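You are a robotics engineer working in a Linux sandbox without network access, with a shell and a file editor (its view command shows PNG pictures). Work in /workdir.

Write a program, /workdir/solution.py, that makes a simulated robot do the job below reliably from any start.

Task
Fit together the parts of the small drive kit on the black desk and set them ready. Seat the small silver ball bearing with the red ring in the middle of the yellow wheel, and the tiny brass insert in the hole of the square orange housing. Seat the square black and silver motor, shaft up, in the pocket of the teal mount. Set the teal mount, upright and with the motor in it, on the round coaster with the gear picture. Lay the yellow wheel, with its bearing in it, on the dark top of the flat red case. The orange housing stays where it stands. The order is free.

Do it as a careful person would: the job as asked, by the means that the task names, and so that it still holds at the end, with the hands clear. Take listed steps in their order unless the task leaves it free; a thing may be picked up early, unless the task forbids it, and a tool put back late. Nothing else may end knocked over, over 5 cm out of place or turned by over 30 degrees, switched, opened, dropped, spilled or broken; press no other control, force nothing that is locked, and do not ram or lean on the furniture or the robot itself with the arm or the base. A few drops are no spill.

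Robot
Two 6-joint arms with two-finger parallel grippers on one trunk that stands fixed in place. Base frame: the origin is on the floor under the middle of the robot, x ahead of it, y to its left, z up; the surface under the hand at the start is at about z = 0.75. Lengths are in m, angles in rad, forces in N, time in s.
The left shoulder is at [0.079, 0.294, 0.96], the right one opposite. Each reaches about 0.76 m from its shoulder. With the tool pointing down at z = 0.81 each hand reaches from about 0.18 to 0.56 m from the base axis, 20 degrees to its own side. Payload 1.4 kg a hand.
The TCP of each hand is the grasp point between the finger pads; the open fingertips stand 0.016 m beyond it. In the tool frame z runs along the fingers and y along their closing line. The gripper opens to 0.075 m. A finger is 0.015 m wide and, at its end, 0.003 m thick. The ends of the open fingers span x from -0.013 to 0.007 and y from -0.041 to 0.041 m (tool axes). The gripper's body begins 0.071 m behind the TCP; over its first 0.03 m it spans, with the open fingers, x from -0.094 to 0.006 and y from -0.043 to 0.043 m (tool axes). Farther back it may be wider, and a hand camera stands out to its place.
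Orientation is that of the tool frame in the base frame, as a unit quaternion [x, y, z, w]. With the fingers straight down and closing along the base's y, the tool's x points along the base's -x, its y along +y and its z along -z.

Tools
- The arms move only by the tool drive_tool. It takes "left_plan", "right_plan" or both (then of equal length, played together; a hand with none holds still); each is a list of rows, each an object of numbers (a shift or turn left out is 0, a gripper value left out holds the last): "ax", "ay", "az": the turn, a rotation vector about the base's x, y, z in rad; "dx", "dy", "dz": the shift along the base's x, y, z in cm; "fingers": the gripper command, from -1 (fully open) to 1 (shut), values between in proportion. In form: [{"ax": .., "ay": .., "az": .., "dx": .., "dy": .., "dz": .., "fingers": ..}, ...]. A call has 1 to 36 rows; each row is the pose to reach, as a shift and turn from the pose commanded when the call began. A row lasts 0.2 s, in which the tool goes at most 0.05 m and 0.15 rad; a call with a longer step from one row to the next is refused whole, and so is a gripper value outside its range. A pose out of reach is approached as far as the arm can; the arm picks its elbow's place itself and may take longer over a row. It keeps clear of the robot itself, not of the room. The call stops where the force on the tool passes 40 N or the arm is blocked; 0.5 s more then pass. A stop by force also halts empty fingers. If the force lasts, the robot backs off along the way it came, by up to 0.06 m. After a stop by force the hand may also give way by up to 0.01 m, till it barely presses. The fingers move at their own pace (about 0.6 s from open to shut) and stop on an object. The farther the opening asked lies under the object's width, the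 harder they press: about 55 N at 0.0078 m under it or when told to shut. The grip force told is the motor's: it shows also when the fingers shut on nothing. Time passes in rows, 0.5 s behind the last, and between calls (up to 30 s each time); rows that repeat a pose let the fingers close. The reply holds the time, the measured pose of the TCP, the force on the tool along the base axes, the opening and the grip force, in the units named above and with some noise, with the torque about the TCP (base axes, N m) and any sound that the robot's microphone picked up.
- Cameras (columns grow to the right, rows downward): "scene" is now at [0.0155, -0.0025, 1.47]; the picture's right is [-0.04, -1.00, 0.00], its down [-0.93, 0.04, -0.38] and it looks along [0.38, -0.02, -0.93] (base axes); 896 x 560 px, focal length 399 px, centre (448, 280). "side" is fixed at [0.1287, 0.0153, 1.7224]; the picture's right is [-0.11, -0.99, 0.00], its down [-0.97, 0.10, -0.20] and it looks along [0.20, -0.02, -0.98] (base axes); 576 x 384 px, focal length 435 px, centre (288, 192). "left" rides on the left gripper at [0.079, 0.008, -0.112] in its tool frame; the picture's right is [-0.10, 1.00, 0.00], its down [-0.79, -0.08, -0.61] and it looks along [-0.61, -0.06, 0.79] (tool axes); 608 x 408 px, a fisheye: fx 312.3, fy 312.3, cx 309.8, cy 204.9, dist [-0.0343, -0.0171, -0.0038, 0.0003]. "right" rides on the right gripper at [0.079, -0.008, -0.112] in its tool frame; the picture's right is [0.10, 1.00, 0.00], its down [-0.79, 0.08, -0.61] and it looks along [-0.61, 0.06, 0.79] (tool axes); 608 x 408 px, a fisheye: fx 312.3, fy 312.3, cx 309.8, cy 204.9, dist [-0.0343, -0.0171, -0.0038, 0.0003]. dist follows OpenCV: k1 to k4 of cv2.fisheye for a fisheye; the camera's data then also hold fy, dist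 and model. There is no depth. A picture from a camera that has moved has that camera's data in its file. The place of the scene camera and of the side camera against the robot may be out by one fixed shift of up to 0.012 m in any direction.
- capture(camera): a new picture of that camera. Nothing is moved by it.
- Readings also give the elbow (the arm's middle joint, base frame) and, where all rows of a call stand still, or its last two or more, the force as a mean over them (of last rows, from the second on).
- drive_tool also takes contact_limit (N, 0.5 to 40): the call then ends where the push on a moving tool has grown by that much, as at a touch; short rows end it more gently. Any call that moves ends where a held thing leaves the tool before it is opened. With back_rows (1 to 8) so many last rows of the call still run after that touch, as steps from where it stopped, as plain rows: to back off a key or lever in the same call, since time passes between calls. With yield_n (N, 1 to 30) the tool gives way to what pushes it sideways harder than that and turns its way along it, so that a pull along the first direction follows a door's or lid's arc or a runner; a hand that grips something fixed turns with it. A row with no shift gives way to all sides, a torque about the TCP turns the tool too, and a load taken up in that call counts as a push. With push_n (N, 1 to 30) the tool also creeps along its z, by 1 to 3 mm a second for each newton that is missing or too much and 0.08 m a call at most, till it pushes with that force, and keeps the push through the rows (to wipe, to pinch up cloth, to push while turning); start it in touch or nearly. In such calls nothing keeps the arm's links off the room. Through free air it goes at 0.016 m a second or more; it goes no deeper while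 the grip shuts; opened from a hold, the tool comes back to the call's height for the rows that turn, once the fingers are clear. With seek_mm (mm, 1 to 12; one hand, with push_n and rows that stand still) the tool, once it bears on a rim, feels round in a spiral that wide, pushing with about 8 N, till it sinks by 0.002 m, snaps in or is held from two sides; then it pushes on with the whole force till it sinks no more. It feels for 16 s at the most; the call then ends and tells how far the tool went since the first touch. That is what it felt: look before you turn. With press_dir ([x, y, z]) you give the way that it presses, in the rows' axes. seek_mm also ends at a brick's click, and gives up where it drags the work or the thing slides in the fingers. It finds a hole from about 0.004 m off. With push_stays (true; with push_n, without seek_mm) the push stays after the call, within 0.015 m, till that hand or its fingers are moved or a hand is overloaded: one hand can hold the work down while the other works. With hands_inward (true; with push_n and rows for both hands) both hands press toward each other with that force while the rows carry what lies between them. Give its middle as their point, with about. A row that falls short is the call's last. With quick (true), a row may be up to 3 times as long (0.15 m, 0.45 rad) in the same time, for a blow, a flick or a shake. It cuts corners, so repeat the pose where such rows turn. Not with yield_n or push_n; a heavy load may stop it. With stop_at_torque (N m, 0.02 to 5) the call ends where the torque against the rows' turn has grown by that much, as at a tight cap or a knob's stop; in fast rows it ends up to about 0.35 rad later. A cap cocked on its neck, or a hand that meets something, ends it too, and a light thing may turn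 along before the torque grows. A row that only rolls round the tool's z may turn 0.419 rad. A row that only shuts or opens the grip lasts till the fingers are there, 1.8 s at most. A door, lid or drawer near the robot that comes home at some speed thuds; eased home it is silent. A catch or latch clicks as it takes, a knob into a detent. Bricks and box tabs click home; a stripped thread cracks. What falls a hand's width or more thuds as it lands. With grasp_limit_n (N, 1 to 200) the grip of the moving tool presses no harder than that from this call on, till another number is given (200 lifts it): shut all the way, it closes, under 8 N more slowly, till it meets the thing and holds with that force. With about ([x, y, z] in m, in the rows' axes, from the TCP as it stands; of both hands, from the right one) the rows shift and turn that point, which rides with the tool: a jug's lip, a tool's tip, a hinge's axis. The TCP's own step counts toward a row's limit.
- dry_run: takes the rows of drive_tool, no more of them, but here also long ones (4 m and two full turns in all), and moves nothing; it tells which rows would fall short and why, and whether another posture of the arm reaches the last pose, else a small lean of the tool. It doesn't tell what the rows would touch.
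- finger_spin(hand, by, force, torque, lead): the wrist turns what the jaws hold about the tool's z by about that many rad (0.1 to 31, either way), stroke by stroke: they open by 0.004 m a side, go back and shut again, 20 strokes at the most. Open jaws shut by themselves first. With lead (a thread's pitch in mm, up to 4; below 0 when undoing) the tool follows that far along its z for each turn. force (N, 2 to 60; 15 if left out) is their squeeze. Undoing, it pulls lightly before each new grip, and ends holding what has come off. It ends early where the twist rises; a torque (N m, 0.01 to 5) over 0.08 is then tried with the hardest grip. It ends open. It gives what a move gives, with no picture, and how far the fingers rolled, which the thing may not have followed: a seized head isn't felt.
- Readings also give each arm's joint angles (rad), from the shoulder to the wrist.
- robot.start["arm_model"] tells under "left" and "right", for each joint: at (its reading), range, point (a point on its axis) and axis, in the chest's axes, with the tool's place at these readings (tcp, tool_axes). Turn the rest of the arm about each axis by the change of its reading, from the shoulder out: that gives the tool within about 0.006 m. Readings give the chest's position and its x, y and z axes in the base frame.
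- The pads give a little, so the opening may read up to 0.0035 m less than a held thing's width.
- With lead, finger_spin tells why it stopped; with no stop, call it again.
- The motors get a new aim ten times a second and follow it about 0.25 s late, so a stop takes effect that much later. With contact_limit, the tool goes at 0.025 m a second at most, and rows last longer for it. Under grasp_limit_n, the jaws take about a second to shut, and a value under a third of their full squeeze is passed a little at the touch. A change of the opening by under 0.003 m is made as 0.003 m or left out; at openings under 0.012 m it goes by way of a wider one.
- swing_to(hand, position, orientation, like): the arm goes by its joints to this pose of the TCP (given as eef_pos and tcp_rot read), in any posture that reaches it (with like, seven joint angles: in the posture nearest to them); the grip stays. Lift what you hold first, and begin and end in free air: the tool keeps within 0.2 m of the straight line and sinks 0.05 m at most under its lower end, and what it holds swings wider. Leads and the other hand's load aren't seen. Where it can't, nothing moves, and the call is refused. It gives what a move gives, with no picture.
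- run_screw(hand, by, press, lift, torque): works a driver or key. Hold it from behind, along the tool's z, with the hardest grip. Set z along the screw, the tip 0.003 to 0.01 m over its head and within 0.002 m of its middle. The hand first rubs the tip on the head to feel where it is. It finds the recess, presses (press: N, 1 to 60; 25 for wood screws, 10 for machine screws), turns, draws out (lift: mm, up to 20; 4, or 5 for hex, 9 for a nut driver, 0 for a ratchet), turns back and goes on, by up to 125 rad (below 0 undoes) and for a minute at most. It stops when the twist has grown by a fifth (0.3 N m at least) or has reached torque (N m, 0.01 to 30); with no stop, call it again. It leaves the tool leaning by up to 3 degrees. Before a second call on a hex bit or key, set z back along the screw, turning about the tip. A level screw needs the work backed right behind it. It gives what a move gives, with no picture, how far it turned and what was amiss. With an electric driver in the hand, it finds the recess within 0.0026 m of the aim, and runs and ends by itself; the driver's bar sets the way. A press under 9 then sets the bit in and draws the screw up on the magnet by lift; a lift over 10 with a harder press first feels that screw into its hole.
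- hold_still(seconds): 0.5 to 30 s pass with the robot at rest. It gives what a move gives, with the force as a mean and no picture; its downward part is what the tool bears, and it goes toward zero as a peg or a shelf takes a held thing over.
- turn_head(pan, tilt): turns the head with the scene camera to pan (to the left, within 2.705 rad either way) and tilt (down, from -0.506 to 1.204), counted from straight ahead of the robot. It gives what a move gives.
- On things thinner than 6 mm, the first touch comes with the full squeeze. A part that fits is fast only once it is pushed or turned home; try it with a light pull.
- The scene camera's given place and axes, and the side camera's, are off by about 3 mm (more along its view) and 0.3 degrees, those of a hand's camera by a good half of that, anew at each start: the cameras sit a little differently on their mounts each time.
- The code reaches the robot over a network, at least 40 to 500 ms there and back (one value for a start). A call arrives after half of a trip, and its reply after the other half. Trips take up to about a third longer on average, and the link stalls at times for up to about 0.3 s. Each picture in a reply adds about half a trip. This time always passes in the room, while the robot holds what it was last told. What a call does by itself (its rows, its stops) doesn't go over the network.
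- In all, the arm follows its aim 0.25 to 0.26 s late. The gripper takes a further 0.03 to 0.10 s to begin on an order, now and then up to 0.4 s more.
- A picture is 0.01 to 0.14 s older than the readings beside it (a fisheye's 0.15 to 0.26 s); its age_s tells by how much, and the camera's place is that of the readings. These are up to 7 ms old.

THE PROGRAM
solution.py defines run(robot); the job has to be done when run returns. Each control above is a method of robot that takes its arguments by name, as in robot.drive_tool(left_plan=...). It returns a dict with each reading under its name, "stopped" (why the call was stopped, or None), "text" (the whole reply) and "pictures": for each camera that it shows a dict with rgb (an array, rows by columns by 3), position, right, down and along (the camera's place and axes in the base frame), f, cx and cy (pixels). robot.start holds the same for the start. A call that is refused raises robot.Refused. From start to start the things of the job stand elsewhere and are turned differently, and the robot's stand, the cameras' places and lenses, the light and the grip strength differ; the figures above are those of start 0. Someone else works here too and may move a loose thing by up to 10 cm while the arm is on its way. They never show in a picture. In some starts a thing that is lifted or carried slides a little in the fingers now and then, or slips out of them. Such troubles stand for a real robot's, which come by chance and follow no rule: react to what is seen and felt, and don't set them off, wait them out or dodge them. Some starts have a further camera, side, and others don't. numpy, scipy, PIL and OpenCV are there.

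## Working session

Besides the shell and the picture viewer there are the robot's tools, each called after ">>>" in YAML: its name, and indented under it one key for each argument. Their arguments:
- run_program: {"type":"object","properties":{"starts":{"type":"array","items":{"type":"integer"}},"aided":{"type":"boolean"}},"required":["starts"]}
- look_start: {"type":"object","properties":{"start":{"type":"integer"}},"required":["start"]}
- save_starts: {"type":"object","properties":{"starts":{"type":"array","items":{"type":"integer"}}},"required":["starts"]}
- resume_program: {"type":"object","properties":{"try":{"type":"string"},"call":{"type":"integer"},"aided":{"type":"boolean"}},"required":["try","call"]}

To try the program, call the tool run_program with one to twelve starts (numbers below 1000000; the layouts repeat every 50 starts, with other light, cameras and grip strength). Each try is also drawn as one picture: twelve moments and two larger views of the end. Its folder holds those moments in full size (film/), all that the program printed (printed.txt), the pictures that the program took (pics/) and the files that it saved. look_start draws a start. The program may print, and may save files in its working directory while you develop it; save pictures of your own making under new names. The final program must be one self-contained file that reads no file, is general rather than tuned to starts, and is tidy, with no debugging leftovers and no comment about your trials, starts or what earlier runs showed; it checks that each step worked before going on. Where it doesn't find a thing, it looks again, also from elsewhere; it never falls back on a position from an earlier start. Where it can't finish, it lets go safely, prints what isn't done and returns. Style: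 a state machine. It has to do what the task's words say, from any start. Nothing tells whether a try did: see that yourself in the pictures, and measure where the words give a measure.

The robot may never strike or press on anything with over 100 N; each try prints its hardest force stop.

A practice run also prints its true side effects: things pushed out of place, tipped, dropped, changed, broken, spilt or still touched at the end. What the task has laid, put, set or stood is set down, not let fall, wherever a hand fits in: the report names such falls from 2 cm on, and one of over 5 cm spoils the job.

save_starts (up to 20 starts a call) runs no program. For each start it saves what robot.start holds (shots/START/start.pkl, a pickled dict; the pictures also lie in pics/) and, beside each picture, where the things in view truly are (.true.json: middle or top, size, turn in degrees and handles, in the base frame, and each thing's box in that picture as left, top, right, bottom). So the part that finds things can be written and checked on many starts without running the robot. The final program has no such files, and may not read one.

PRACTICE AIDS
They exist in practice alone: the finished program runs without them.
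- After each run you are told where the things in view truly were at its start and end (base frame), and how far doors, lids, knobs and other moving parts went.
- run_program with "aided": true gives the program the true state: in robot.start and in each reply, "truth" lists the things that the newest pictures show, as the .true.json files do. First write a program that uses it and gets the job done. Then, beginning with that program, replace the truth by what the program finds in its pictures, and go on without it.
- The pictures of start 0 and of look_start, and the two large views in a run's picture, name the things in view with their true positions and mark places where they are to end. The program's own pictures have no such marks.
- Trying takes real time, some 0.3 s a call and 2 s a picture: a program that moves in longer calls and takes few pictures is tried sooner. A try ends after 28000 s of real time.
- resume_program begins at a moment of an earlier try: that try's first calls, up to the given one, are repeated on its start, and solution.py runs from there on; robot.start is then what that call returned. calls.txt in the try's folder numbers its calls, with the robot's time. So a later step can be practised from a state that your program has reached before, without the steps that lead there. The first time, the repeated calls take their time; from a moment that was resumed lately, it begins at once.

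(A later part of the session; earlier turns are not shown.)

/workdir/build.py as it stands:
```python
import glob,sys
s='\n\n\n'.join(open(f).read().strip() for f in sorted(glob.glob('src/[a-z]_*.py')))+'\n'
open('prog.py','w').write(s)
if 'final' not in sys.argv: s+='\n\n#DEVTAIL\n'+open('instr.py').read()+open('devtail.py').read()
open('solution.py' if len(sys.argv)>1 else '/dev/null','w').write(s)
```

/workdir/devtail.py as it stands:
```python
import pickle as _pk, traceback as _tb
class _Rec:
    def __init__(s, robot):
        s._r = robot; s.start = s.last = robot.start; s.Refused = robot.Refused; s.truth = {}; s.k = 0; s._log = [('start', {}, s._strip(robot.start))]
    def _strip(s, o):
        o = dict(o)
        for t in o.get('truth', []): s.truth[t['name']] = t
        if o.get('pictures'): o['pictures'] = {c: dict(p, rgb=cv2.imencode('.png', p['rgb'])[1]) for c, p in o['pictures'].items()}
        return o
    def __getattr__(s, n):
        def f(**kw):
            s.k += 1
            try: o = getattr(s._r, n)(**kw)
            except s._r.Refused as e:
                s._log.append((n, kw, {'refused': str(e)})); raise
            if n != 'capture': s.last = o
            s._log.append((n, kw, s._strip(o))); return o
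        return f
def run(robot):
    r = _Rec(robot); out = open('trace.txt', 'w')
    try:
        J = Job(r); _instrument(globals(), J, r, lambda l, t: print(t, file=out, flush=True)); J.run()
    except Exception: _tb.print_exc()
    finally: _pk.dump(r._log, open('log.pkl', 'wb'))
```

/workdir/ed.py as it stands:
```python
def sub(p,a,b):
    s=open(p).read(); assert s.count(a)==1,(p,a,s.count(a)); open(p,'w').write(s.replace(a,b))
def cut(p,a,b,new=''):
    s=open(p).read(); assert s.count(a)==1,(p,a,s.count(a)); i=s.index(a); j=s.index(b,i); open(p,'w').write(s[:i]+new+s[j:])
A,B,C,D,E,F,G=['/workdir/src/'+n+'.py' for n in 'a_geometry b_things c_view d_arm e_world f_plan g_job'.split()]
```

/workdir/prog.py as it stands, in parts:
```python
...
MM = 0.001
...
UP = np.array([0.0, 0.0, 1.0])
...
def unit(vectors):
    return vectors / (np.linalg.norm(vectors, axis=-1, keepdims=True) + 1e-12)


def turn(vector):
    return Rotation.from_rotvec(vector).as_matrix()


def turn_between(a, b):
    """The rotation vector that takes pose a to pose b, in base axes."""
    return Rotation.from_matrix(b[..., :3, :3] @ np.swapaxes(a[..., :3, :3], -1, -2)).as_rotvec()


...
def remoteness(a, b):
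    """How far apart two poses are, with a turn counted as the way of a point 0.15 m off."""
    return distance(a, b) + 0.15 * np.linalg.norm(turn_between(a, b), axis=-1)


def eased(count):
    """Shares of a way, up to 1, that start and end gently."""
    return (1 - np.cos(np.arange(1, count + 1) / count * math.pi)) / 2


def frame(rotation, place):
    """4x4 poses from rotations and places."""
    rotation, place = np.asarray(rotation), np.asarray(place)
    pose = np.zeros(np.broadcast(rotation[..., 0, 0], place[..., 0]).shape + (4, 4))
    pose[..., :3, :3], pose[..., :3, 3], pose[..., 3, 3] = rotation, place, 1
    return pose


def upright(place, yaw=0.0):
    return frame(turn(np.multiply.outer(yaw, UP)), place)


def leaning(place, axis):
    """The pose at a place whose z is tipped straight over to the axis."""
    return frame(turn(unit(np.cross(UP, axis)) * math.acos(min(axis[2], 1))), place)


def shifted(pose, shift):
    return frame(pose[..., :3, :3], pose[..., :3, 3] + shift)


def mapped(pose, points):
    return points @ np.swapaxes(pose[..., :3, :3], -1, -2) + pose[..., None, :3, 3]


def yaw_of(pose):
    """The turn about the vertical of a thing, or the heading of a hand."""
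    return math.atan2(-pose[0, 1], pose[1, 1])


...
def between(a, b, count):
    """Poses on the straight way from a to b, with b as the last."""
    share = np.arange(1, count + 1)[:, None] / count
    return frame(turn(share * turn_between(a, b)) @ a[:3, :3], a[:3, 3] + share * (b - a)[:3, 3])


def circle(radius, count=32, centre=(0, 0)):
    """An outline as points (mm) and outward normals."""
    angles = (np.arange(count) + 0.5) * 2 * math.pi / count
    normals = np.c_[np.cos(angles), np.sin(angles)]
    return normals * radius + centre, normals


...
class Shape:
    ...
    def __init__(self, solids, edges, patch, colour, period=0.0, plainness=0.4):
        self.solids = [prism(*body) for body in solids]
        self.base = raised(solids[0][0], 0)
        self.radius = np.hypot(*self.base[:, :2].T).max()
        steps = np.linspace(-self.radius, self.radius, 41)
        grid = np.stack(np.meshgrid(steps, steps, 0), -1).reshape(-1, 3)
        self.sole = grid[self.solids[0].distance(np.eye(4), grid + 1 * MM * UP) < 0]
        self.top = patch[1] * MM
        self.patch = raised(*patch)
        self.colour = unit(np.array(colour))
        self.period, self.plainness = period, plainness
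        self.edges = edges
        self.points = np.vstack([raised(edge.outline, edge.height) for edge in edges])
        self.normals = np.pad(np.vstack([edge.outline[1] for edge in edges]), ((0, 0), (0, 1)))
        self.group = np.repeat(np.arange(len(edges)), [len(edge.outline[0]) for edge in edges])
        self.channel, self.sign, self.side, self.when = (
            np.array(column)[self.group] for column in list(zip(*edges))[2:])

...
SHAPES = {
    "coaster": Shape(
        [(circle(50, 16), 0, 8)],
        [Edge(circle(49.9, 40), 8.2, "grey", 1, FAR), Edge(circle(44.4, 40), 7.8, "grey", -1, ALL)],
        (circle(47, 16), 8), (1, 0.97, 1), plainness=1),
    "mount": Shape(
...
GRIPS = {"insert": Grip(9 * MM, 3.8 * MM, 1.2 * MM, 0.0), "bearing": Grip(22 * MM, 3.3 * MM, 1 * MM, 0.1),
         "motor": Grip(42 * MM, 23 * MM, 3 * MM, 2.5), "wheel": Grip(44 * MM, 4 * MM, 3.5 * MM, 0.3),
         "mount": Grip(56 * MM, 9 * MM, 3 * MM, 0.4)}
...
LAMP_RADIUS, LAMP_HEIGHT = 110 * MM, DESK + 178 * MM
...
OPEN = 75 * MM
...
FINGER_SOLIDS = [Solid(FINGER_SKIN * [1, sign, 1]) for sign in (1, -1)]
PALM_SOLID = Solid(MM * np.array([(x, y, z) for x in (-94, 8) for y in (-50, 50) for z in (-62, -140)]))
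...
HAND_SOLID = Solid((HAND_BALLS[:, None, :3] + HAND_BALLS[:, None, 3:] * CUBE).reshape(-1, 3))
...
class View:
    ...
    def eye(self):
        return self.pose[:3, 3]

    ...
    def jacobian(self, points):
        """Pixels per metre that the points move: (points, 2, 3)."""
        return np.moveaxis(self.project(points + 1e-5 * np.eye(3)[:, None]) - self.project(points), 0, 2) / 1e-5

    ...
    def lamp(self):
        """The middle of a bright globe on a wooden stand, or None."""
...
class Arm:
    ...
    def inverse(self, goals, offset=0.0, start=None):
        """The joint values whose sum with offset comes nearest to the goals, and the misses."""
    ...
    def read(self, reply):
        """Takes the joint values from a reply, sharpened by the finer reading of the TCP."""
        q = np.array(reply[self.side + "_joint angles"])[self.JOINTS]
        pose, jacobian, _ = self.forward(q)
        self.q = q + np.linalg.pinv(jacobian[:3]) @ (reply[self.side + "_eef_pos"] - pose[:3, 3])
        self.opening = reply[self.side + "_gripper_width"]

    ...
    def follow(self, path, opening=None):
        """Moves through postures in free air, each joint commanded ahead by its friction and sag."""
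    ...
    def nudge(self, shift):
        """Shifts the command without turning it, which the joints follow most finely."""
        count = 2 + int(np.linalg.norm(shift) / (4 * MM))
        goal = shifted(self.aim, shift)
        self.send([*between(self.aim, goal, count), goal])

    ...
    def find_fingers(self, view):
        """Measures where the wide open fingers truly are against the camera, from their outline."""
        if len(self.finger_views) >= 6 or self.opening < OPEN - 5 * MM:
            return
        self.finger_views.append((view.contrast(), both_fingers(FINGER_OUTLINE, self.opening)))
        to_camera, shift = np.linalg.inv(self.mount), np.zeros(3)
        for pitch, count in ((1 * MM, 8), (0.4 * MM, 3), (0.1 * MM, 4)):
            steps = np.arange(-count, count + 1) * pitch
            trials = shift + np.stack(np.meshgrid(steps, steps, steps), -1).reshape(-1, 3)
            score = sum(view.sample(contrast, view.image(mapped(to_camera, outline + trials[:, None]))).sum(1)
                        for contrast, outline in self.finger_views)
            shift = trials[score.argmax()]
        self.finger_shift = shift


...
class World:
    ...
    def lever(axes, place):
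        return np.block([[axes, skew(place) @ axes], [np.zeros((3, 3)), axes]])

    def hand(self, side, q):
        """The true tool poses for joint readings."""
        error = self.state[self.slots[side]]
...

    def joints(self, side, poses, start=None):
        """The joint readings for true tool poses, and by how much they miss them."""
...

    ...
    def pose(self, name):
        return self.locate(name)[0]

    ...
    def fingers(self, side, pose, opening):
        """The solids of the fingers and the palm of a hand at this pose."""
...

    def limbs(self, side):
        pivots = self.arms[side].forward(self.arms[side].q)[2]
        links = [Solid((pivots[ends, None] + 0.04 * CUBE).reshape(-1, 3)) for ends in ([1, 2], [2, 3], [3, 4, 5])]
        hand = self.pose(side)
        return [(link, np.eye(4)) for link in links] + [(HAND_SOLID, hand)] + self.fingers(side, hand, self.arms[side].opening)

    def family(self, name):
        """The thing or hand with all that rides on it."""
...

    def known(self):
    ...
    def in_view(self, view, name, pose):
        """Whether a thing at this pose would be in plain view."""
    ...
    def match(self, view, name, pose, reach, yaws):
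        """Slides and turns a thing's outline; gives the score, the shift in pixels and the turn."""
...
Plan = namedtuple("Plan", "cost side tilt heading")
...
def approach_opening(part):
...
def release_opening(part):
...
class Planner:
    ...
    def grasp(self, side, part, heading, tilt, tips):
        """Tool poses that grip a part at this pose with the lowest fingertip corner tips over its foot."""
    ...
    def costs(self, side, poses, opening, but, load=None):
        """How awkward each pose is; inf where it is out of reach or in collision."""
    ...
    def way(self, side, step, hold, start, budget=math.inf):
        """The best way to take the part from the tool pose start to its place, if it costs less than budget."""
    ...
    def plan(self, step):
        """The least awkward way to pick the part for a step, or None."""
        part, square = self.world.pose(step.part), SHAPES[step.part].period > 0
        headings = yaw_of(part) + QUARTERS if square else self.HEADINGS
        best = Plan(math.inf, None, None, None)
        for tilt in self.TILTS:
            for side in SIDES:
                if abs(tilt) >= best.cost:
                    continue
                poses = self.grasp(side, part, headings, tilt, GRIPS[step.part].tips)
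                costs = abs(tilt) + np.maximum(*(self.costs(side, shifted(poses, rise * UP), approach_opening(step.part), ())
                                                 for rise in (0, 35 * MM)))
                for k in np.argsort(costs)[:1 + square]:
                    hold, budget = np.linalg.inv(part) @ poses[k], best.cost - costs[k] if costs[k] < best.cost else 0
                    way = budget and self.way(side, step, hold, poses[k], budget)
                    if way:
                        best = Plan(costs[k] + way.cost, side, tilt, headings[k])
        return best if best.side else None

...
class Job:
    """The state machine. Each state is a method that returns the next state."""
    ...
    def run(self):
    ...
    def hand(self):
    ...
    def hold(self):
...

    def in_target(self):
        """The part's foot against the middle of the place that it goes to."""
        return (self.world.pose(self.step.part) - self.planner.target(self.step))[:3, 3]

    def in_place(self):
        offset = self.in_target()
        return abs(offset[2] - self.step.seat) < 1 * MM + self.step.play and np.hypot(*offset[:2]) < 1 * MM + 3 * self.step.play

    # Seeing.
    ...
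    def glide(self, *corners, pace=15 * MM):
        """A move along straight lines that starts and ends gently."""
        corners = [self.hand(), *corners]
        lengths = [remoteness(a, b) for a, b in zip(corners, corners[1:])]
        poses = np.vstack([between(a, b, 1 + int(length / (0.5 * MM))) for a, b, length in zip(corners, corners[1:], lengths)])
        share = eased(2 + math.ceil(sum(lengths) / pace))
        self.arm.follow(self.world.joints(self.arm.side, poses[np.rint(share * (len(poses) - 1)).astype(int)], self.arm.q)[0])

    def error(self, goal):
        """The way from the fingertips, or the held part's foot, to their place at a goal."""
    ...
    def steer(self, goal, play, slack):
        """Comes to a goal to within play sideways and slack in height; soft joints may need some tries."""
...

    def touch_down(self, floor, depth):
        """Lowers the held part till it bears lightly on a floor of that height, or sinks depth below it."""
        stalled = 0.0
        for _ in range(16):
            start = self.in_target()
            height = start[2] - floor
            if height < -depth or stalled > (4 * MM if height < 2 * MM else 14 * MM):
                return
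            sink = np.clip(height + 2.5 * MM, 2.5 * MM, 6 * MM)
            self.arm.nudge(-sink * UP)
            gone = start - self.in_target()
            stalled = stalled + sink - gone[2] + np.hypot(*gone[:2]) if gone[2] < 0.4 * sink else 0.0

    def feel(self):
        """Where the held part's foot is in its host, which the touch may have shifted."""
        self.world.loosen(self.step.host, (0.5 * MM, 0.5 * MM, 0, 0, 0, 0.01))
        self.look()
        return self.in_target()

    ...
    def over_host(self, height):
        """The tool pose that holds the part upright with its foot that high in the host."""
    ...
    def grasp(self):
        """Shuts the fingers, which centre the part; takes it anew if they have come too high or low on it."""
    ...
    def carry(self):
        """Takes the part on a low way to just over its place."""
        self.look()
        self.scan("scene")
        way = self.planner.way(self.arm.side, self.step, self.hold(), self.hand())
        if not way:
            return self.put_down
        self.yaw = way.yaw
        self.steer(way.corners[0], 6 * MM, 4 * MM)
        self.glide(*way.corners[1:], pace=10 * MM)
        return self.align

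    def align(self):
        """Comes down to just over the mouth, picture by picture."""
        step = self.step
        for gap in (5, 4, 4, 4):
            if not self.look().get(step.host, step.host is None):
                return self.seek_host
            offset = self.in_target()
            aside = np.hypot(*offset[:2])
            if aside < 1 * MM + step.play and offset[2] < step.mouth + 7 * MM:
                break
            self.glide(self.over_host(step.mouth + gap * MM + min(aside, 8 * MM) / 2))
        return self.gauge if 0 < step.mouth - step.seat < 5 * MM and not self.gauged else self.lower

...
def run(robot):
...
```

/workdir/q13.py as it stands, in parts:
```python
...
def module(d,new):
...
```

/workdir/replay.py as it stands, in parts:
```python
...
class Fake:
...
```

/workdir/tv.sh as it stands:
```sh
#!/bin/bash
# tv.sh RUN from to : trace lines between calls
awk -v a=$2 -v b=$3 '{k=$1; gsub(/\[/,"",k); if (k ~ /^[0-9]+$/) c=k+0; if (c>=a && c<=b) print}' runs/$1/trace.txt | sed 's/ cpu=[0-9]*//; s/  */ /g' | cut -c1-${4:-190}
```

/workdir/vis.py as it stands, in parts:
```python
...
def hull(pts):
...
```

```bash
cd /workdir && export OMP_NUM_THREADS=1 OPENBLAS_NUM_THREADS=1; diff -rq src src_030; python summ.py 030 | tr -d '\n' | sed 's/runs\//\n/g; s/  */ /g; s/>housing//g; s/>wheel//g; s/>case//g; s/>coaster//g; s/motor>mount/motor/g' | cut -c1-420; echo; timeout 200 python q15.py 'runs/030_*' | cut -c1-220
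```

```text
030_start52 t=427 calls=251 OK 4:insert r20/0 c0.56 g GAUGE@34 LL 67:bearing l0/60 c0.25 g GAUGE@89 L 113:motor r15/58 c0.57 g LLL 180:wheel l38/-45 c0.86 g L 213:mount r30/93 c0.88 g L
030_start54 t=365 calls=210 OK 4:insert l0/-30 c0.41 g GAUGE@26 L 51:bearing l0/-30 c0.17 g GAUGE@73 L 95:motor r0/3 c0.22 g L 133:wheel l38/-90 c0.89 g L 168:mount r34/70 c0.90 g L
030_start55 t=415 calls=303 OK 4:insert l25/-15 c0.62 g GAUGE@26 LLLL 81:bearing l0/30 c0.19 g GAUGE@104 L 128:motor r0/8 c0.23 g L 170:wheel l34/-45 c0.77 g L 202:mount r34/-5 c0.91 g RECOVER@218 SEEK@218 232:mount r34/-5 c0.91 g RECOVER@251 SEEK@251 266:mount r34/6 c0.89 g L
030_start61 t=336 calls=226 OK 4:insert l20/-15 c0.53 SEEK@9 16:insert l34/-30 c0.80 g GAUGE@43 L 67:bearing l0/-105 c0.29 g GAUGE@97 L 118:motor r0/69 c0.24 g L 158:wheel l34/0 c0.79 g L 190:mount r20/344 c0.64 g L
030_start65 t=460 calls=269 OK 4:insert l0/-75 c0.21 g GAUGE@38 LL 74:bearing l0/-120 c0.28 gg GAUGE@116 LLL 158:motor r0/296 c0.32 g L 199:wheel l38/-45 c0.83 g L 231:mount r30/66 c0.83 g L
030_start69 t=403 calls=293 OK 4:insert r0/-30 c0.22 g GAUGE@34 L 57:bearing l15/-45 c0.46 g GAUGE@102 L 126:bearing l8/-45 c1.16 g GAUGE@147 LL 181:motor r0/333 c0.27 g L 222:wheel l38/-45 c0.84 g L 256:mount r30/83 c0.85 g L
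030_start70 t=303 calls=215 OK 4:insert l0/60 c0.26 g GAUGE@26 L 50:bearing l20/0 c0.53 g GAUGE@73 L 96:motor r0/320 c0.30 g L 139:wheel l0/0 c0.40 g L 173:mount l34/306 c0.86 g L
030_start72 t=412 calls=242 OK 4:insert l0/-120 c0.27 g GAUGE@46 L 73:bearing l20/-45 c0.56 g GAUGE@101 L 128:motor r0/53 c0.25 g L 170:wheel l34/-45 c0.77 g L 200:mount r30/73 c0.81 g L
030_start76 t=396 calls=263 OK 4:insert l25/-15 c0.69 ggg GAUGE@46 L 69:bearing l0/30 c0.19 gg GAUGE@119 L 145:motor r15/12 c0.48 g L 190:wheel l30/0 c0.71 g L 222:mount l38/300 c0.92 g L
030_start77 t=320 calls=221 OK 4:insert l0/75 c0.32 g GAUGE@32 L 59:bearing l25/0 c0.62 g GAUGE@87 L 111:motor r0/63 c0.22 g L 150:wheel l30/-45 c0.74 g L 185:mount r20/321 c0.76 g L
030_start78 t=338 calls=217 OK 4:insert l20/-30 c0.53 g GAUGE@29 L 53:bearing l0/90 c0.36 g GAUGE@82 L 106:motor r0/89 c0.29 g L 146:wheel l34/-45 c0.76 g L 179:mount r34/343 c0.93 g L
030_start88 t=404 calls=240 OK 4:insert r20/30 c0.54 g GAUGE@30 LL 60:bearing l0/-120 c0.27 g GAUGE@84 LLL 124:motor r20/348 c0.58 g L 171:wheel l34/-45 c0.76 g L 203:mount r30/63 c0.84 g L

030_start52 iG 2.0,6.1,0.9(0.0) | iL 1.9,-0.6,0.1(0.0) | iL 0.4,-0.4,3.2(3.0) | bG 0.3,5.2,1.5(0.5) | bL -0.6,-0.4,2.6(2.5)
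030_start54 iG -1.6,5.1,0.4(0.0) | iL -0.0,1.6,2.1(2.0) | bG 0.6,4.2,-0.9(-0.5) | bL 0.9,-0.9,3.1(2.5)
030_start55 iG 1.8,8.1,0.2(0.0) | iL 1.3,-0.1,0.1(0.0) | iL 1.8,-2.1,-0.1(0.0) | iL 1.3,1.6,0.1(0.0) | iL 0.2,0.5,2.5(3.0) | bG 1.5,6.0,0.5(0.5) | bL 0.2,-1.0,2.8(2.5)
030_start61 iG 0.9,3.6,0.4(0.0) | iL -1.5,-0.8,3.3(3.0) | bG 1.1,4.9,-0.7(-0.5) | bL -0.9,-0.5,2.7(2.5)
030_start65 iG 3.8,7.9,1.1(0.0) | iL 1.3,-0.5,0.0(0.0) | iL 0.7,0.4,2.5(3.0) | bG 1.0,5.7,0.0(0.5) | bL 1.7,0.3,0.2(0.5) | bL 1.1,-1.7,-0.3(0.5) | bL 0.0,1.2,2.1(2.5)
030_start69 iG 0.5,5.8,-0.1(0.0) | iL 0.9,-0.6,3.5(3.0) | bG 1.9,5.1,-2.1(-1.5) | bL 0.5,0.0,2.6(0.5) | bG 2.0,6.5,-0.2(0.5) | bL 1.4,-0.5,0.2(0.5) | bL 0.6,-0.3,2.8(2.5)
030_start70 iG 1.6,3.9,0.7(0.0) | iL 0.5,-0.5,2.5(3.0) | bG 1.4,5.8,-0.4(0.5) | bL -0.0,-0.6,2.7(2.5)
030_start72 iG 2.0,5.5,0.7(0.0) | iL 1.4,0.5,3.2(3.0) | bG 0.2,6.6,0.1(0.5) | bL 0.6,-0.5,2.8(2.5)
030_start76 iG -0.2,5.1,0.4(0.0) | iL 0.4,-0.6,3.0(3.0) | bG 0.0,4.9,0.7(0.5) | bL 0.1,-0.2,2.5(2.5)
030_start77 iG 2.9,3.6,0.6(0.0) | iL -0.1,-0.0,3.0(3.0) | bG 1.9,5.3,-0.1(0.5) | bL 0.5,-0.1,2.7(2.5)
030_start78 iG 4.0,6.9,0.1(0.0) | iL -0.3,-0.0,2.9(3.0) | bG 0.3,5.1,0.3(0.5) | bL 0.9,-0.8,2.7(2.5)
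030_start88 iG -0.4,6.9,1.4(0.0) | iL 1.6,-0.5,0.0(0.0) | iL -0.2,0.2,2.8(3.0) | bG -1.0,6.0,0.5(0.5) | bL 1.6,-0.5,0.0(0.5) | bL 1.2,-0.6,0.0(0.5) | bL 0.1,-0.1,2.7(2.5)
```

```bash
cd /workdir && ./tv.sh 030_start69 74 126 170
```

```text
 74 left mou hou ins cas mot bea | tip-p [0.9 -0.3 4.8] fs [-1.0 1.6 1.5]
 75 follow n3 err [2.8 -1.6 0.8] went [4.7 -3.2 0.8] F[2.2 -0.5 0.4] w 42.1
 76 follow n3 err [-1.7 0.9 -2.5] went [-5.6 3.2 -3.7] F[5.4 -2.9 -1.4] w 42.1
 77 follow n3 err [-1.3 0.4 1.3] went [1.6 -1.1 4.9] F[-0.3 -0.5 -1.1] w 42.1
 78 nudge [-0.0 -0.0 -2.1] went [0.7 0.1 0.0] F[-1.4 1.2 -1.1] w 42.1
 79 nudge [-0.0 -0.0 -2.1] went [1.4 -0.7 0.2] F[2.5 -0.1 -0.3] w 42.1
 80 nudge [-0.0 -0.0 -2.3] went [1.1 -1.0 0.4] F[3.3 -1.6 0.5] w 42.1
 81 left mou hou cas mot bea | tip-p [5.5 0.6 7.6] fs [-1.0 1.6 1.5]
 82 follow n3 err [0.0 -0.0 1.5] went [-1.8 1.1 -1.4] F[0.4 -1.0 0.6] w 42.1
 83 nudge [-0.0 -0.0 -1.5] went [-0.4 0.2 -1.0] F[-2.6 1.6 0.7] w 42.1
 84 left mou hou cas mot bea | tip-p [3.1 -0.1 6.3] fs [-1.0 1.6 1.5]
 85 follow n3 err [1.2 -0.6 0.9] went [1.5 -0.7 -0.7] F[1.7 -1.1 0.7] w 42.1
 86 nudge [-0.0 -0.0 -0.9] went [-0.1 0.1 -0.1] F[1.7 -0.1 0.6] w 42.1
 87 nudge [-0.0 -0.0 -0.8] went [-0.7 0.3 -1.1] F[-0.2 0.2 1.0] w 42.1
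 88 left mou hou cas mot bea | tip-p [3.6 0.6 4.4] fs [-1.0 1.6 1.5]
[88 t=124] grasp bearing
 89 grip [0.0] went [-0.4 1.2 0.5] F[-1.7 1.5 -0.3] w 20.2
 90 left mou hou cas mot bea | p-h [140.8 51.2 -0.3] lean [-0.0 -0.2] in [5.8 -0.1 19.9] w 20.2 TRUE [139.3 53.1 0.5]
 91 follow n5 err [-2.2 0.6 -3.8] went [-2.3 0.6 10.1] F[0.1 -0.1 -2.1] w 20.2
[91 t=128] carry bearing
 92 left mou hou ins cas mot bea | p-h [137.7 50.3 9.3] lean [0.6 0.1] in [6.1 -0.1 19.5] w 20.2 TRUE [136.4 51.7 9.5]
 93 scene coa mou whe hou !INS mot
 94 follow n4 err [-1.2 1.2 -3.5] went [-1.4 1.3 17.0] F[0.4 -0.5 -1.2] w 20.2
 95 follow n21 err [3.1 -0.7 3.9] went [-131.5 62.4 4.4] F[3.8 -1.5 -1.4] w 20.2
[95 t=136] align bearing
 96 left mou whe hou ins bea | p-h [-0.4 2.7 32.3] lean [-0.6 0.2] in [6.1 -0.1 19.5] w 20.2 TRUE [-0.6 3.1 32.5]
 97 follow n3 err [-0.4 1.5 2.0] went [-1.3 -1.2 -7.8] F[-3.1 3.2 1.3] w 20.2
 98 left mou whe hou ins bea | p-h [-0.6 1.1 24.9] lean [-0.0 0.1] in [6.1 -0.1 19.4] w 20.2 TRUE [-1.0 1.7 25.5]
 99 follow n3 err [1.3 -1.0 2.5] went [1.2 -2.4 -1.7] F[-2.3 3.1 2.2] w 20.2
 100 left mou whe hou ins bea | p-h [1.7 -0.2 23.1] lean [-0.4 0.0] in [6.1 -0.1 19.4] w 20.2 TRUE [1.4 -0.4 23.5]
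 101 follow n3 err [0.3 -0.6 0.2] went [-1.0 0.4 -2.1] F[1.4 -0.4 2.6] w 20.2
 102 left mou whe hou ins bea | p-h [0.5 -0.2 21.1] lean [-0.2 0.0] in [6.2 -0.0 19.4] w 20.2 TRUE [0.0 0.0 21.5]
[102 t=141] gauge bearing
 103 follow n3 err [-1.6 -0.5 -0.6] went [1.3 5.1 -2.7] F[-2.8 0.6 1.0] w 20.2
 104 follow n3 err [1.4 -0.9 0.2] went [3.6 -0.1 1.0] F[-2.9 0.2 0.6] w 20.2
 105 follow n3 err [0.5 0.8 0.2] went [-1.7 2.0 -0.1] F[3.2 -2.6 -0.5] w 20.2
 106 nudge [-0.0 -0.0 -5.8] went [1.7 -1.3 -1.3] F[0.4 -0.7 -0.6] w 20.2
 107 left mou whe hou ins bea | p-h [1.9 5.1 18.1] lean [-0.8 -0.3] in [6.2 -0.0 19.4] w 20.2 TRUE [2.0 4.6 17.5]
 108 follow n3 err [-0.4 1.0 -0.8] went [-0.5 1.0 9.1] F[0.6 0.3 -3.2] w 20.2
[108 t=149] align bearing
 109 left mou whe hou ins bea | p-h [2.8 5.4 24.4] lean [-1.0 -0.5] in [4.6 -0.2 22.0] w 20.2 TRUE [0.6 5.0 26.5]
 110 follow n3 err [-0.3 1.0 0.7] went [-5.4 -2.3 0.2] F[-1.5 2.4 0.8] w 20.2
 111 left mou whe hou ins bea | p-h [-0.2 3.2 25.3] lean [-0.3 0.0] in [4.6 -0.2 22.0] w 20.2 TRUE [-2.8 3.0 27.5]
 112 follow n3 err [0.2 0.5 0.2] went [-1.2 -2.5 -3.5] F[-3.1 1.6 0.8] w 20.2
 113 left mou whe hou ins bea | p-h [-0.2 0.1 21.9] lean [-0.2 0.0] in [4.6 -0.2 21.9] w 20.2 TRUE [-2.7 0.7 24.5]
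[113 t=153] lower bearing
 114 follow n5 err [1.0 -0.7 0.4] went [1.2 -0.9 -6.9] F[0.2 -0.4 1.3] w 20.2
 115 nudge [-0.0 -0.0 -2.5] went [-1.0 0.3 -1.9] F[-0.1 0.8 2.3] w 20.2
 116 left whe hou ins bea | p-h [0.5 0.0 13.4] lean [-0.1 -0.1] in [4.6 -0.1 21.9] w 20.2 TRUE [-2.2 -0.1 15.5]
[116 t=156] release bearing
 117 nudge [-0.0 -0.0 -3.4] went [0.0 -0.1 -0.3] F[-0.2 0.1 5.2] w 20.2
 118 nudge [-0.0 -0.0 -3.1] went [-0.0 0.4 -0.1] F[-2.1 1.1 6.2] w 20.2
 119 grip [34.0] went [-0.1 0.8 0.8] F[0.8 -1.4 0.2] w 34.2
 120 follow n5 err [-1.7 0.5 -0.7] went [-1.9 0.6 19.2] F[-0.2 0.3 -1.1] w 34.2
[120 t=162] check bearing
 121 left mou whe bea hou ins | p-h [-1.8 0.7 14.2] lean [10.0 -2.2] tip-p [0.6 -0.4 24.4] TRUE [-1.4 0.4 14.5]
 122 follow n6 err [0.5 -0.3 0.5] went [0.0 -0.0 52.4] F[0.8 0.5 -2.7] w 34.2
 123 follow n11 err [-0.4 -1.8 1.2] went [60.3 0.9 1.5] F[-5.8 1.6 -0.9] w 74.2
 124 left mou whe bea hou ins | p-h [-2.1 0.5 14.5] lean [10.0 -1.2] tip-p [52.5 31.1 80.3] TRUE [-1.4 0.3 14.5]
[124 t=167] survey bearing
 125 follow n14 err [-1.1 0.1 1.5] went [-198.5 315.1 116.2] F[2.5 0.0 1.4] w 74.2
 126 scene coa mou whe !BEA hou !INS cas mot
[126 t=172] choose bearing
[126 t=172] approach bearing left tilt 8 head -45 cost 1.16 -> wheel
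```

```bash
cd /workdir && export OMP_NUM_THREADS=1 OPENBLAS_NUM_THREADS=1; cat > /tmp/e4.py <<'X'
from ed import *
cut(G,'''    def touch_down(self, floor, depth):''','''    def feel(self):''','''    def touch_down(self, floor, depth):
        """Lowers the held part till it bears lightly on a floor of that height, or sinks depth below it.

        Friction alone may swallow one nudge, so it takes two in a row to tell a touch.
        """
        stalls = []
        for _ in range(16):
            start = self.in_target()
            height = start[2] - floor
            if height < -depth or (len(stalls) > 1 and sum(stalls) > (4 * MM if height < 2 * MM else 14 * MM)):
                return
            sink = np.clip(height + 2.5 * MM, 2.5 * MM, 6 * MM)
            self.arm.nudge(-sink * UP)
            gone = start - self.in_target()
            stalls = stalls + [sink - gone[2] + np.hypot(*gone[:2])] if gone[2] < 0.4 * sink else []

''')
sub(G,'''        step = self.step
        self.steer(shifted(self.over_host(step.mouth + 3 * MM), 6 * MM * self.hand()[:3, 1]), 1.5 * MM, 2 * MM)
''','''        step = self.step
        rim = shifted(self.over_host(step.mouth), 6 * MM * self.hand()[:3, 1])
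        self.steer(shifted(rim, 3 * MM * UP), 1.5 * MM, 2 * MM)
        self.glide(rim, pace=3 * MM)
''')
X
PYTHONPATH=. python /tmp/e4.py && python build.py dev && cp -r src src_031 && timeout 200 python q8.py 'runs/030_*' | tail -12 | cut -c1-200; timeout 200 python q12.py 'runs/030_*' | cut -c1-200; awk 'length>120' prog.py | wc -l; awk '{print length}' prog.py | sort -n | tail -3; wc -l prog.py
```

```text
030_start55 218 right w 55->0 rows 5 goal [-2. -2. 26.] went [ 7.  6. 39.] stopped in row 5 (right hand): the held  | motor m [-1. -1. -8.] stepper [-1. -1. -8.] coaster [0. 0. 0.]
030_start55 251 right w 55->0 rows 3 goal [21. 20.  2.] went [29. 27. 16.] stopped in row 3 (right hand): the held  | motor m [ 17.  18. -28.] stepper [ 15.  17. -28.] coaster [0. 0. 0.]
22
128
129
132
1772 prog.py
```

```bash
cd /workdir && awk 'length>120 {print FILENAME":"FNR": "$0}' src/*.py | cut -c5-; python - <<'E'
import ast,re
s=open('prog.py').read(); t=ast.parse(s)
names=set()
for n in ast.walk(t):
    if isinstance(n,(ast.FunctionDef,ast.ClassDef)): names.add(n.name)
    if isinstance(n,ast.Name) and isinstance(n.ctx,ast.Store): names.add(n.id)
    if isinstance(n,ast.Attribute) and isinstance(n.ctx,ast.Store): names.add(n.attr)
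print('once:',[n for n in names if len(re.findall(r'\b'+n+r'\b',s))<2])
for f in ast.walk(t):
    if isinstance(f,ast.FunctionDef):
        st={n.id for n in ast.walk(f) if isinstance(n,ast.Name) and isinstance(n.ctx,ast.Store)}|{a.arg for a in f.args.args}
        ld={n.id for n in ast.walk(f) if isinstance(n,ast.Name) and isinstance(n.ctx,ast.Load)}
        if st-ld-{'_','self'}: print(f.name,st-ld-{'_','self'})
E
```

```text
c_view.py:170:         grid = np.stack(np.meshgrid(np.arange(0.45, 1, 0.004), np.arange(-0.5, 0.3, 0.004), LAMP_HEIGHT), -1).reshape(-1, 3)
e_world.py:45:         return frame(turn(error[12:]) @ pose[..., :3, :3], pose[..., :3, 3] + pose[..., :3, :3] @ error[6:9] + error[9:12])
e_world.py:51:         return self.arms[side].inverse(frame(axes, poses[..., :3, 3] - axes @ error[6:9] - error[9:12]), error[:6], start)
e_world.py:62:             jacobian[:, slot] = self.lever(np.eye(3), pose[:3, 3]) @ np.c_[rates, np.pad(pose[:3, :3], ((0, 3), (0, 0))), np.eye(6)]
e_world.py:94:         return [(solid, shifted(pose, pose[:3, :3] @ shift)) for solid, shift in zip(FINGER_SOLIDS + [PALM_SOLID], shifts)]
e_world.py:100:         return [(link, np.eye(4)) for link in links] + [(HAND_SOLID, hand)] + self.fingers(side, hand, self.arms[side].opening)
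e_world.py:104:         return [name] + [member for child, parent in self.parent.items() if parent == name for member in self.family(child)]
e_world.py:123:         return leaning(middle + heights.min() * UP, hull.normals[:, heights.argmin()]) @ upright(np.zeros(3), yaw_of(pose))
e_world.py:175:         self.covariance[np.ix_(slot, slot)] += np.diag(self.DRIFT ** 2 * (1 - kept ** 2)) + rates * self.BACKLASH ** 2 @ rates.T
e_world.py:245:             score, shift, yaw = self.match(view, name, pose, 3.5 * spread[:2].max() + 3, 0.07 * np.arange(-count, count + 1))
e_world.py:308:         return {name: name in seen for name in self.known() if name in seen or self.in_view(view, name, self.pose(name))}
f_plan.py:85:             costs.append(self.costs(side, poses @ hold, release_opening(step.part), but, mapped(poses, SHAPES[step.part].base)))
f_plan.py:135:                 costs = abs(tilt) + np.maximum(*(self.costs(side, shifted(poses, rise * UP), approach_opening(step.part), ())
f_plan.py:157:         costs = (self.costs(side, poses, OPEN, ()) + 4 * np.linalg.norm(sights, axis=1) + 4 * np.maximum(0, 0.45 - novelty)
f_plan.py:158:                  + 3 * np.maximum(0, 0.85 - unit(sights)[:, 2]) + 0.2 * np.linalg.norm(turn_between(hand, poses), axis=1))
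g_job.py:65:         return abs(offset[2] - self.step.seat) < 1 * MM + self.step.play and np.hypot(*offset[:2]) < 1 * MM + 3 * self.step.play
g_job.py:168:         poses = np.vstack([between(a, b, 1 + int(length / (0.5 * MM))) for a, b, length in zip(corners, corners[1:], lengths)])
g_job.py:170:         self.arm.follow(self.world.joints(self.arm.side, poses[np.rint(share * (len(poses) - 1)).astype(int)], self.arm.q)[0])
g_job.py:252:         return shifted(self.planner.grasp(self.arm.side, part, heading, self.plan.tilt, GRIPS[self.step.part].tips), height * UP)
g_job.py:300:         planner.back = max(place[0] for place in places.values()) + 0.06 if planner.lamp is None else planner.lamp[0] - 0.045
g_job.py:453:         self.glide(self.over_host(step.mouth + 1.5 * MM), self.over_host(max(step.seat, step.mouth - 1.5 * MM)), pace=3 * MM)
g_job.py:470:             if self.lowerings < 2 * self.LOWERINGS and self.planner.way(self.arm.side, self.step, self.hold(), self.hand()):
once: []
```

```bash
cd /workdir && export OMP_NUM_THREADS=1 OPENBLAS_NUM_THREADS=1; cat > /tmp/e5.py <<'X'
from ed import *
sub(C,'''        grid = np.stack(np.meshgrid(np.arange(0.45, 1, 0.004), np.arange(-0.5, 0.3, 0.004), LAMP_HEIGHT), -1).reshape(-1, 3)
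''','''        grid = lattice(np.arange(0.45, 1, 0.004), np.arange(-0.5, 0.3, 0.004), LAMP_HEIGHT)
''')
sub(A,'''def circle(radius''','''def lattice(xs, ys, zs):
    return np.stack(np.meshgrid(xs, ys, zs), -1).reshape(-1, 3)


def circle(radius''')
sub(B,'np.stack(np.meshgrid(steps, steps, 0), -1).reshape(-1, 3)','lattice(steps, steps, 0)')
sub(D,'np.stack(np.meshgrid(steps, steps, steps), -1).reshape(-1, 3)','lattice(steps, steps, steps)')
sub(E,'''        return frame(turn(error[12:]) @ pose[..., :3, :3], pose[..., :3, 3] + pose[..., :3, :3] @ error[6:9] + error[9:12])
''','''        axes = pose[..., :3, :3]
        return frame(turn(error[12:]) @ axes, pose[..., :3, 3] + axes @ error[6:9] + error[9:12])
''')
sub(E,'''        return self.arms[side].inverse(frame(axes, poses[..., :3, 3] - axes @ error[6:9] - error[9:12]), error[:6], start)
''','''        goals = frame(axes, poses[..., :3, 3] - axes @ error[6:9] - error[9:12])
        return self.arms[side].inverse(goals, error[:6], start)
''')
sub(E,'''            jacobian[:, slot] = self.lever(np.eye(3), pose[:3, 3]) @ np.c_[rates, np.pad(pose[:3, :3], ((0, 3), (0, 0))), np.eye(6)]
''','''            moves = np.c_[rates, np.pad(pose[:3, :3], ((0, 3), (0, 0))), np.eye(6)]
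            jacobian[:, slot] = self.lever(np.eye(3), pose[:3, 3]) @ moves
''')
sub(E,'''        return [(solid, shifted(pose, pose[:3, :3] @ shift)) for solid, shift in zip(FINGER_SOLIDS + [PALM_SOLID], shifts)]
''','''        return list(zip(FINGER_SOLIDS + [PALM_SOLID], shifted(pose, shifts @ pose[:3, :3].T)))
''')
sub(E,'''        hand = self.pose(side)
        return [(link, np.eye(4)) for link in links] + [(HAND_SOLID, hand)] + self.fingers(side, hand, self.arms[side].opening)
''','''        hand, opening = self.pose(side), self.arms[side].opening
        return [(link, np.eye(4)) for link in links] + [(HAND_SOLID, hand)] + self.fingers(side, hand, opening)
''')
sub(E,'''        return [name] + [member for child, parent in self.parent.items() if parent == name for member in self.family(child)]
''','''        riders = [rider for rider, parent in self.parent.items() if parent == name]
        return [name] + [member for rider in riders for member in self.family(rider)]
''')
sub(E,'''        return leaning(middle + heights.min() * UP, hull.normals[:, heights.argmin()]) @ upright(np.zeros(3), yaw_of(pose))
''','''        face = heights.argmin()
        return leaning(middle + heights[face] * UP, hull.normals[:, face]) @ upright(np.zeros(3), yaw_of(pose))
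''')
sub(E,'''        self.covariance[np.ix_(slot, slot)] += np.diag(self.DRIFT ** 2 * (1 - kept ** 2)) + rates * self.BACKLASH ** 2 @ rates.T
''','''        backlash = rates * self.BACKLASH ** 2 @ rates.T
        self.covariance[np.ix_(slot, slot)] += np.diag(self.DRIFT ** 2 * (1 - kept ** 2)) + backlash
''')
sub(E,'''            score, shift, yaw = self.match(view, name, pose, 3.5 * spread[:2].max() + 3, 0.07 * np.arange(-count, count + 1))
''','''            reach, yaws = 3.5 * spread[:2].max() + 3, 0.07 * np.arange(-count, count + 1)
            score, shift, yaw = self.match(view, name, pose, reach, yaws)
''')
sub(E,'''        return {name: name in seen for name in self.known() if name in seen or self.in_view(view, name, self.pose(name))}
''','''        return {name: name in seen for name in self.known()
                if name in seen or self.in_view(view, name, self.pose(name))}
''')
sub(F,'''            costs.append(self.costs(side, poses @ hold, release_opening(step.part), but, mapped(poses, SHAPES[step.part].base)))
''','''            load = mapped(poses, SHAPES[step.part].base)
            costs.append(self.costs(side, poses @ hold, release_opening(step.part), but, load))
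''')
sub(F,'''                costs = abs(tilt) + np.maximum(*(self.costs(side, shifted(poses, rise * UP), approach_opening(step.part), ())
                                                 for rise in (0, 35 * MM)))
''','''                costs = abs(tilt) + np.maximum(self.costs(side, poses, opening, ()),
                                               self.costs(side, shifted(poses, 35 * MM * UP), opening, ()))
''')
sub(F,'''        best = Plan(math.inf, None, None, None)
''','''        best, opening = Plan(math.inf, None, None, None), approach_opening(step.part)
''')
sub(F,'''        costs = (self.costs(side, poses, OPEN, ()) + 4 * np.linalg.norm(sights, axis=1) + 4 * np.maximum(0, 0.45 - novelty)
                 + 3 * np.maximum(0, 0.85 - unit(sights)[:, 2]) + 0.2 * np.linalg.norm(turn_between(hand, poses), axis=1))
''','''        costs = (self.costs(side, poses, OPEN, ()) + 0.2 * np.linalg.norm(turn_between(hand, poses), axis=1)
                 + 4 * np.linalg.norm(sights, axis=1) + 4 * np.maximum(0, 0.45 - novelty)
                 + 3 * np.maximum(0, 0.85 - unit(sights)[:, 2]))
''')
sub(G,'''        offset = self.in_target()
        return abs(offset[2] - self.step.seat) < 1 * MM + self.step.play and np.hypot(*offset[:2]) < 1 * MM + 3 * self.step.play
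''','''        offset, play = self.in_target(), self.step.play
        return abs(offset[2] - self.step.seat) < 1 * MM + play and np.hypot(*offset[:2]) < 1 * MM + 3 * play
''')
sub(G,'''        lengths = [remoteness(a, b) for a, b in zip(corners, corners[1:])]
        poses = np.vstack([between(a, b, 1 + int(length / (0.5 * MM))) for a, b, length in zip(corners, corners[1:], lengths)])
        share = eased(2 + math.ceil(sum(lengths) / pace))
        self.arm.follow(self.world.joints(self.arm.side, poses[np.rint(share * (len(poses) - 1)).astype(int)], self.arm.q)[0])
''','''        legs = list(zip(corners, corners[1:]))
        poses = np.vstack([between(a, b, 1 + int(remoteness(a, b) / (0.5 * MM))) for a, b in legs])
        share = eased(2 + math.ceil(sum(remoteness(a, b) for a, b in legs) / pace))
        poses = poses[np.rint(share * (len(poses) - 1)).astype(int)]
        self.arm.follow(self.world.joints(self.arm.side, poses, self.arm.q)[0])
''')
sub(G,'''        return shifted(self.planner.grasp(self.arm.side, part, heading, self.plan.tilt, GRIPS[self.step.part].tips), height * UP)
''','''        pose = self.planner.grasp(self.arm.side, part, heading, self.plan.tilt, GRIPS[self.step.part].tips)
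        return shifted(pose, height * UP)
''')
sub(G,'''        planner.back = max(place[0] for place in places.values()) + 0.06 if planner.lamp is None else planner.lamp[0] - 0.045
''','''        farthest = max(place[0] for place in places.values())
        planner.back = farthest + 60 * MM if planner.lamp is None else planner.lamp[0] - 45 * MM
''')
sub(G,'''        self.glide(self.over_host(step.mouth + 1.5 * MM), self.over_host(max(step.seat, step.mouth - 1.5 * MM)), pace=3 * MM)
''','''        heights = step.mouth + 1.5 * MM, max(step.seat, step.mouth - 1.5 * MM)
        self.glide(*map(self.over_host, heights), pace=3 * MM)
''')
sub(G,'''            if self.lowerings < 2 * self.LOWERINGS and self.planner.way(self.arm.side, self.step, self.hold(), self.hand()):
''','''            if self.lowerings < 2 * self.LOWERINGS and self.way():
''')
sub(G,'''        way = self.planner.way(self.arm.side, self.step, self.hold(), self.hand())
''','''        way = self.way()
''')
sub(G,'''    def in_target(self):''','''    def way(self):
        return self.planner.way(self.arm.side, self.step, self.hold(), self.hand())

    def in_target(self):''')
X
PYTHONPATH=. python /tmp/e5.py && python build.py dev && awk 'length>120' prog.py | wc -l && grep -n "way" instr.py | head; cat > q20.py <<'X'
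"""replays a run with the new code and compares the commands with the logged ones"""
import sys; from replay import *
d=sys.argv[1]; N=module(d,True); F=Fake(d); worst=0
class C:
    start=F.start; Refused=F.Refused
    def __getattr__(s,n):
        def f(**kw):
            global worst
            old=F.log[F.k+1][1] if F.k+1<len(F.log) else {}
            for k in kw:
                if k.endswith('plan'):
                    if k not in old or len(old[k])!=len(kw[k]): print('rows differ at',F.k+1); raise End()
                    worst=max(worst,max(abs(a[x]-b[x]) for a,b in zip(old[k],kw[k]) for x in a))
            return getattr(F,n)(**kw)
        return f
try: N.Job(C()).run()
except End: pass
print(d,'calls',F.k,'of',len(F.log)-1,'worst difference',worst)
X
timeout 280 python q20.py runs/030_start70 & timeout 280 python q20.py runs/030_start54; wait
```

```text
0
rows differ at 28
runs/030_start70 calls 27 of 215 worst difference 0
rows differ at 76
runs/030_start54 calls 75 of 210 worst difference 0.69295662536909
```

```bash
cd /workdir && export OMP_NUM_THREADS=1 OPENBLAS_NUM_THREADS=1; rm -rf src_031; mv src src_031; cp -r src_030 src; PYTHONPATH=. python /tmp/e5.py; python build.py; (timeout 280 python q20.py runs/030_start55 & timeout 280 python q20.py runs/030_start61; wait); rm -rf src; cp -r src_031 src; python build.py dev; grep -c "stalls" solution.py
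```

```text
The kit is fitted together and set ready.
runs/030_start61 calls 226 of 226 worst difference 0
The kit is fitted together and set ready.
runs/030_start55 calls 303 of 303 worst difference 0
3
```

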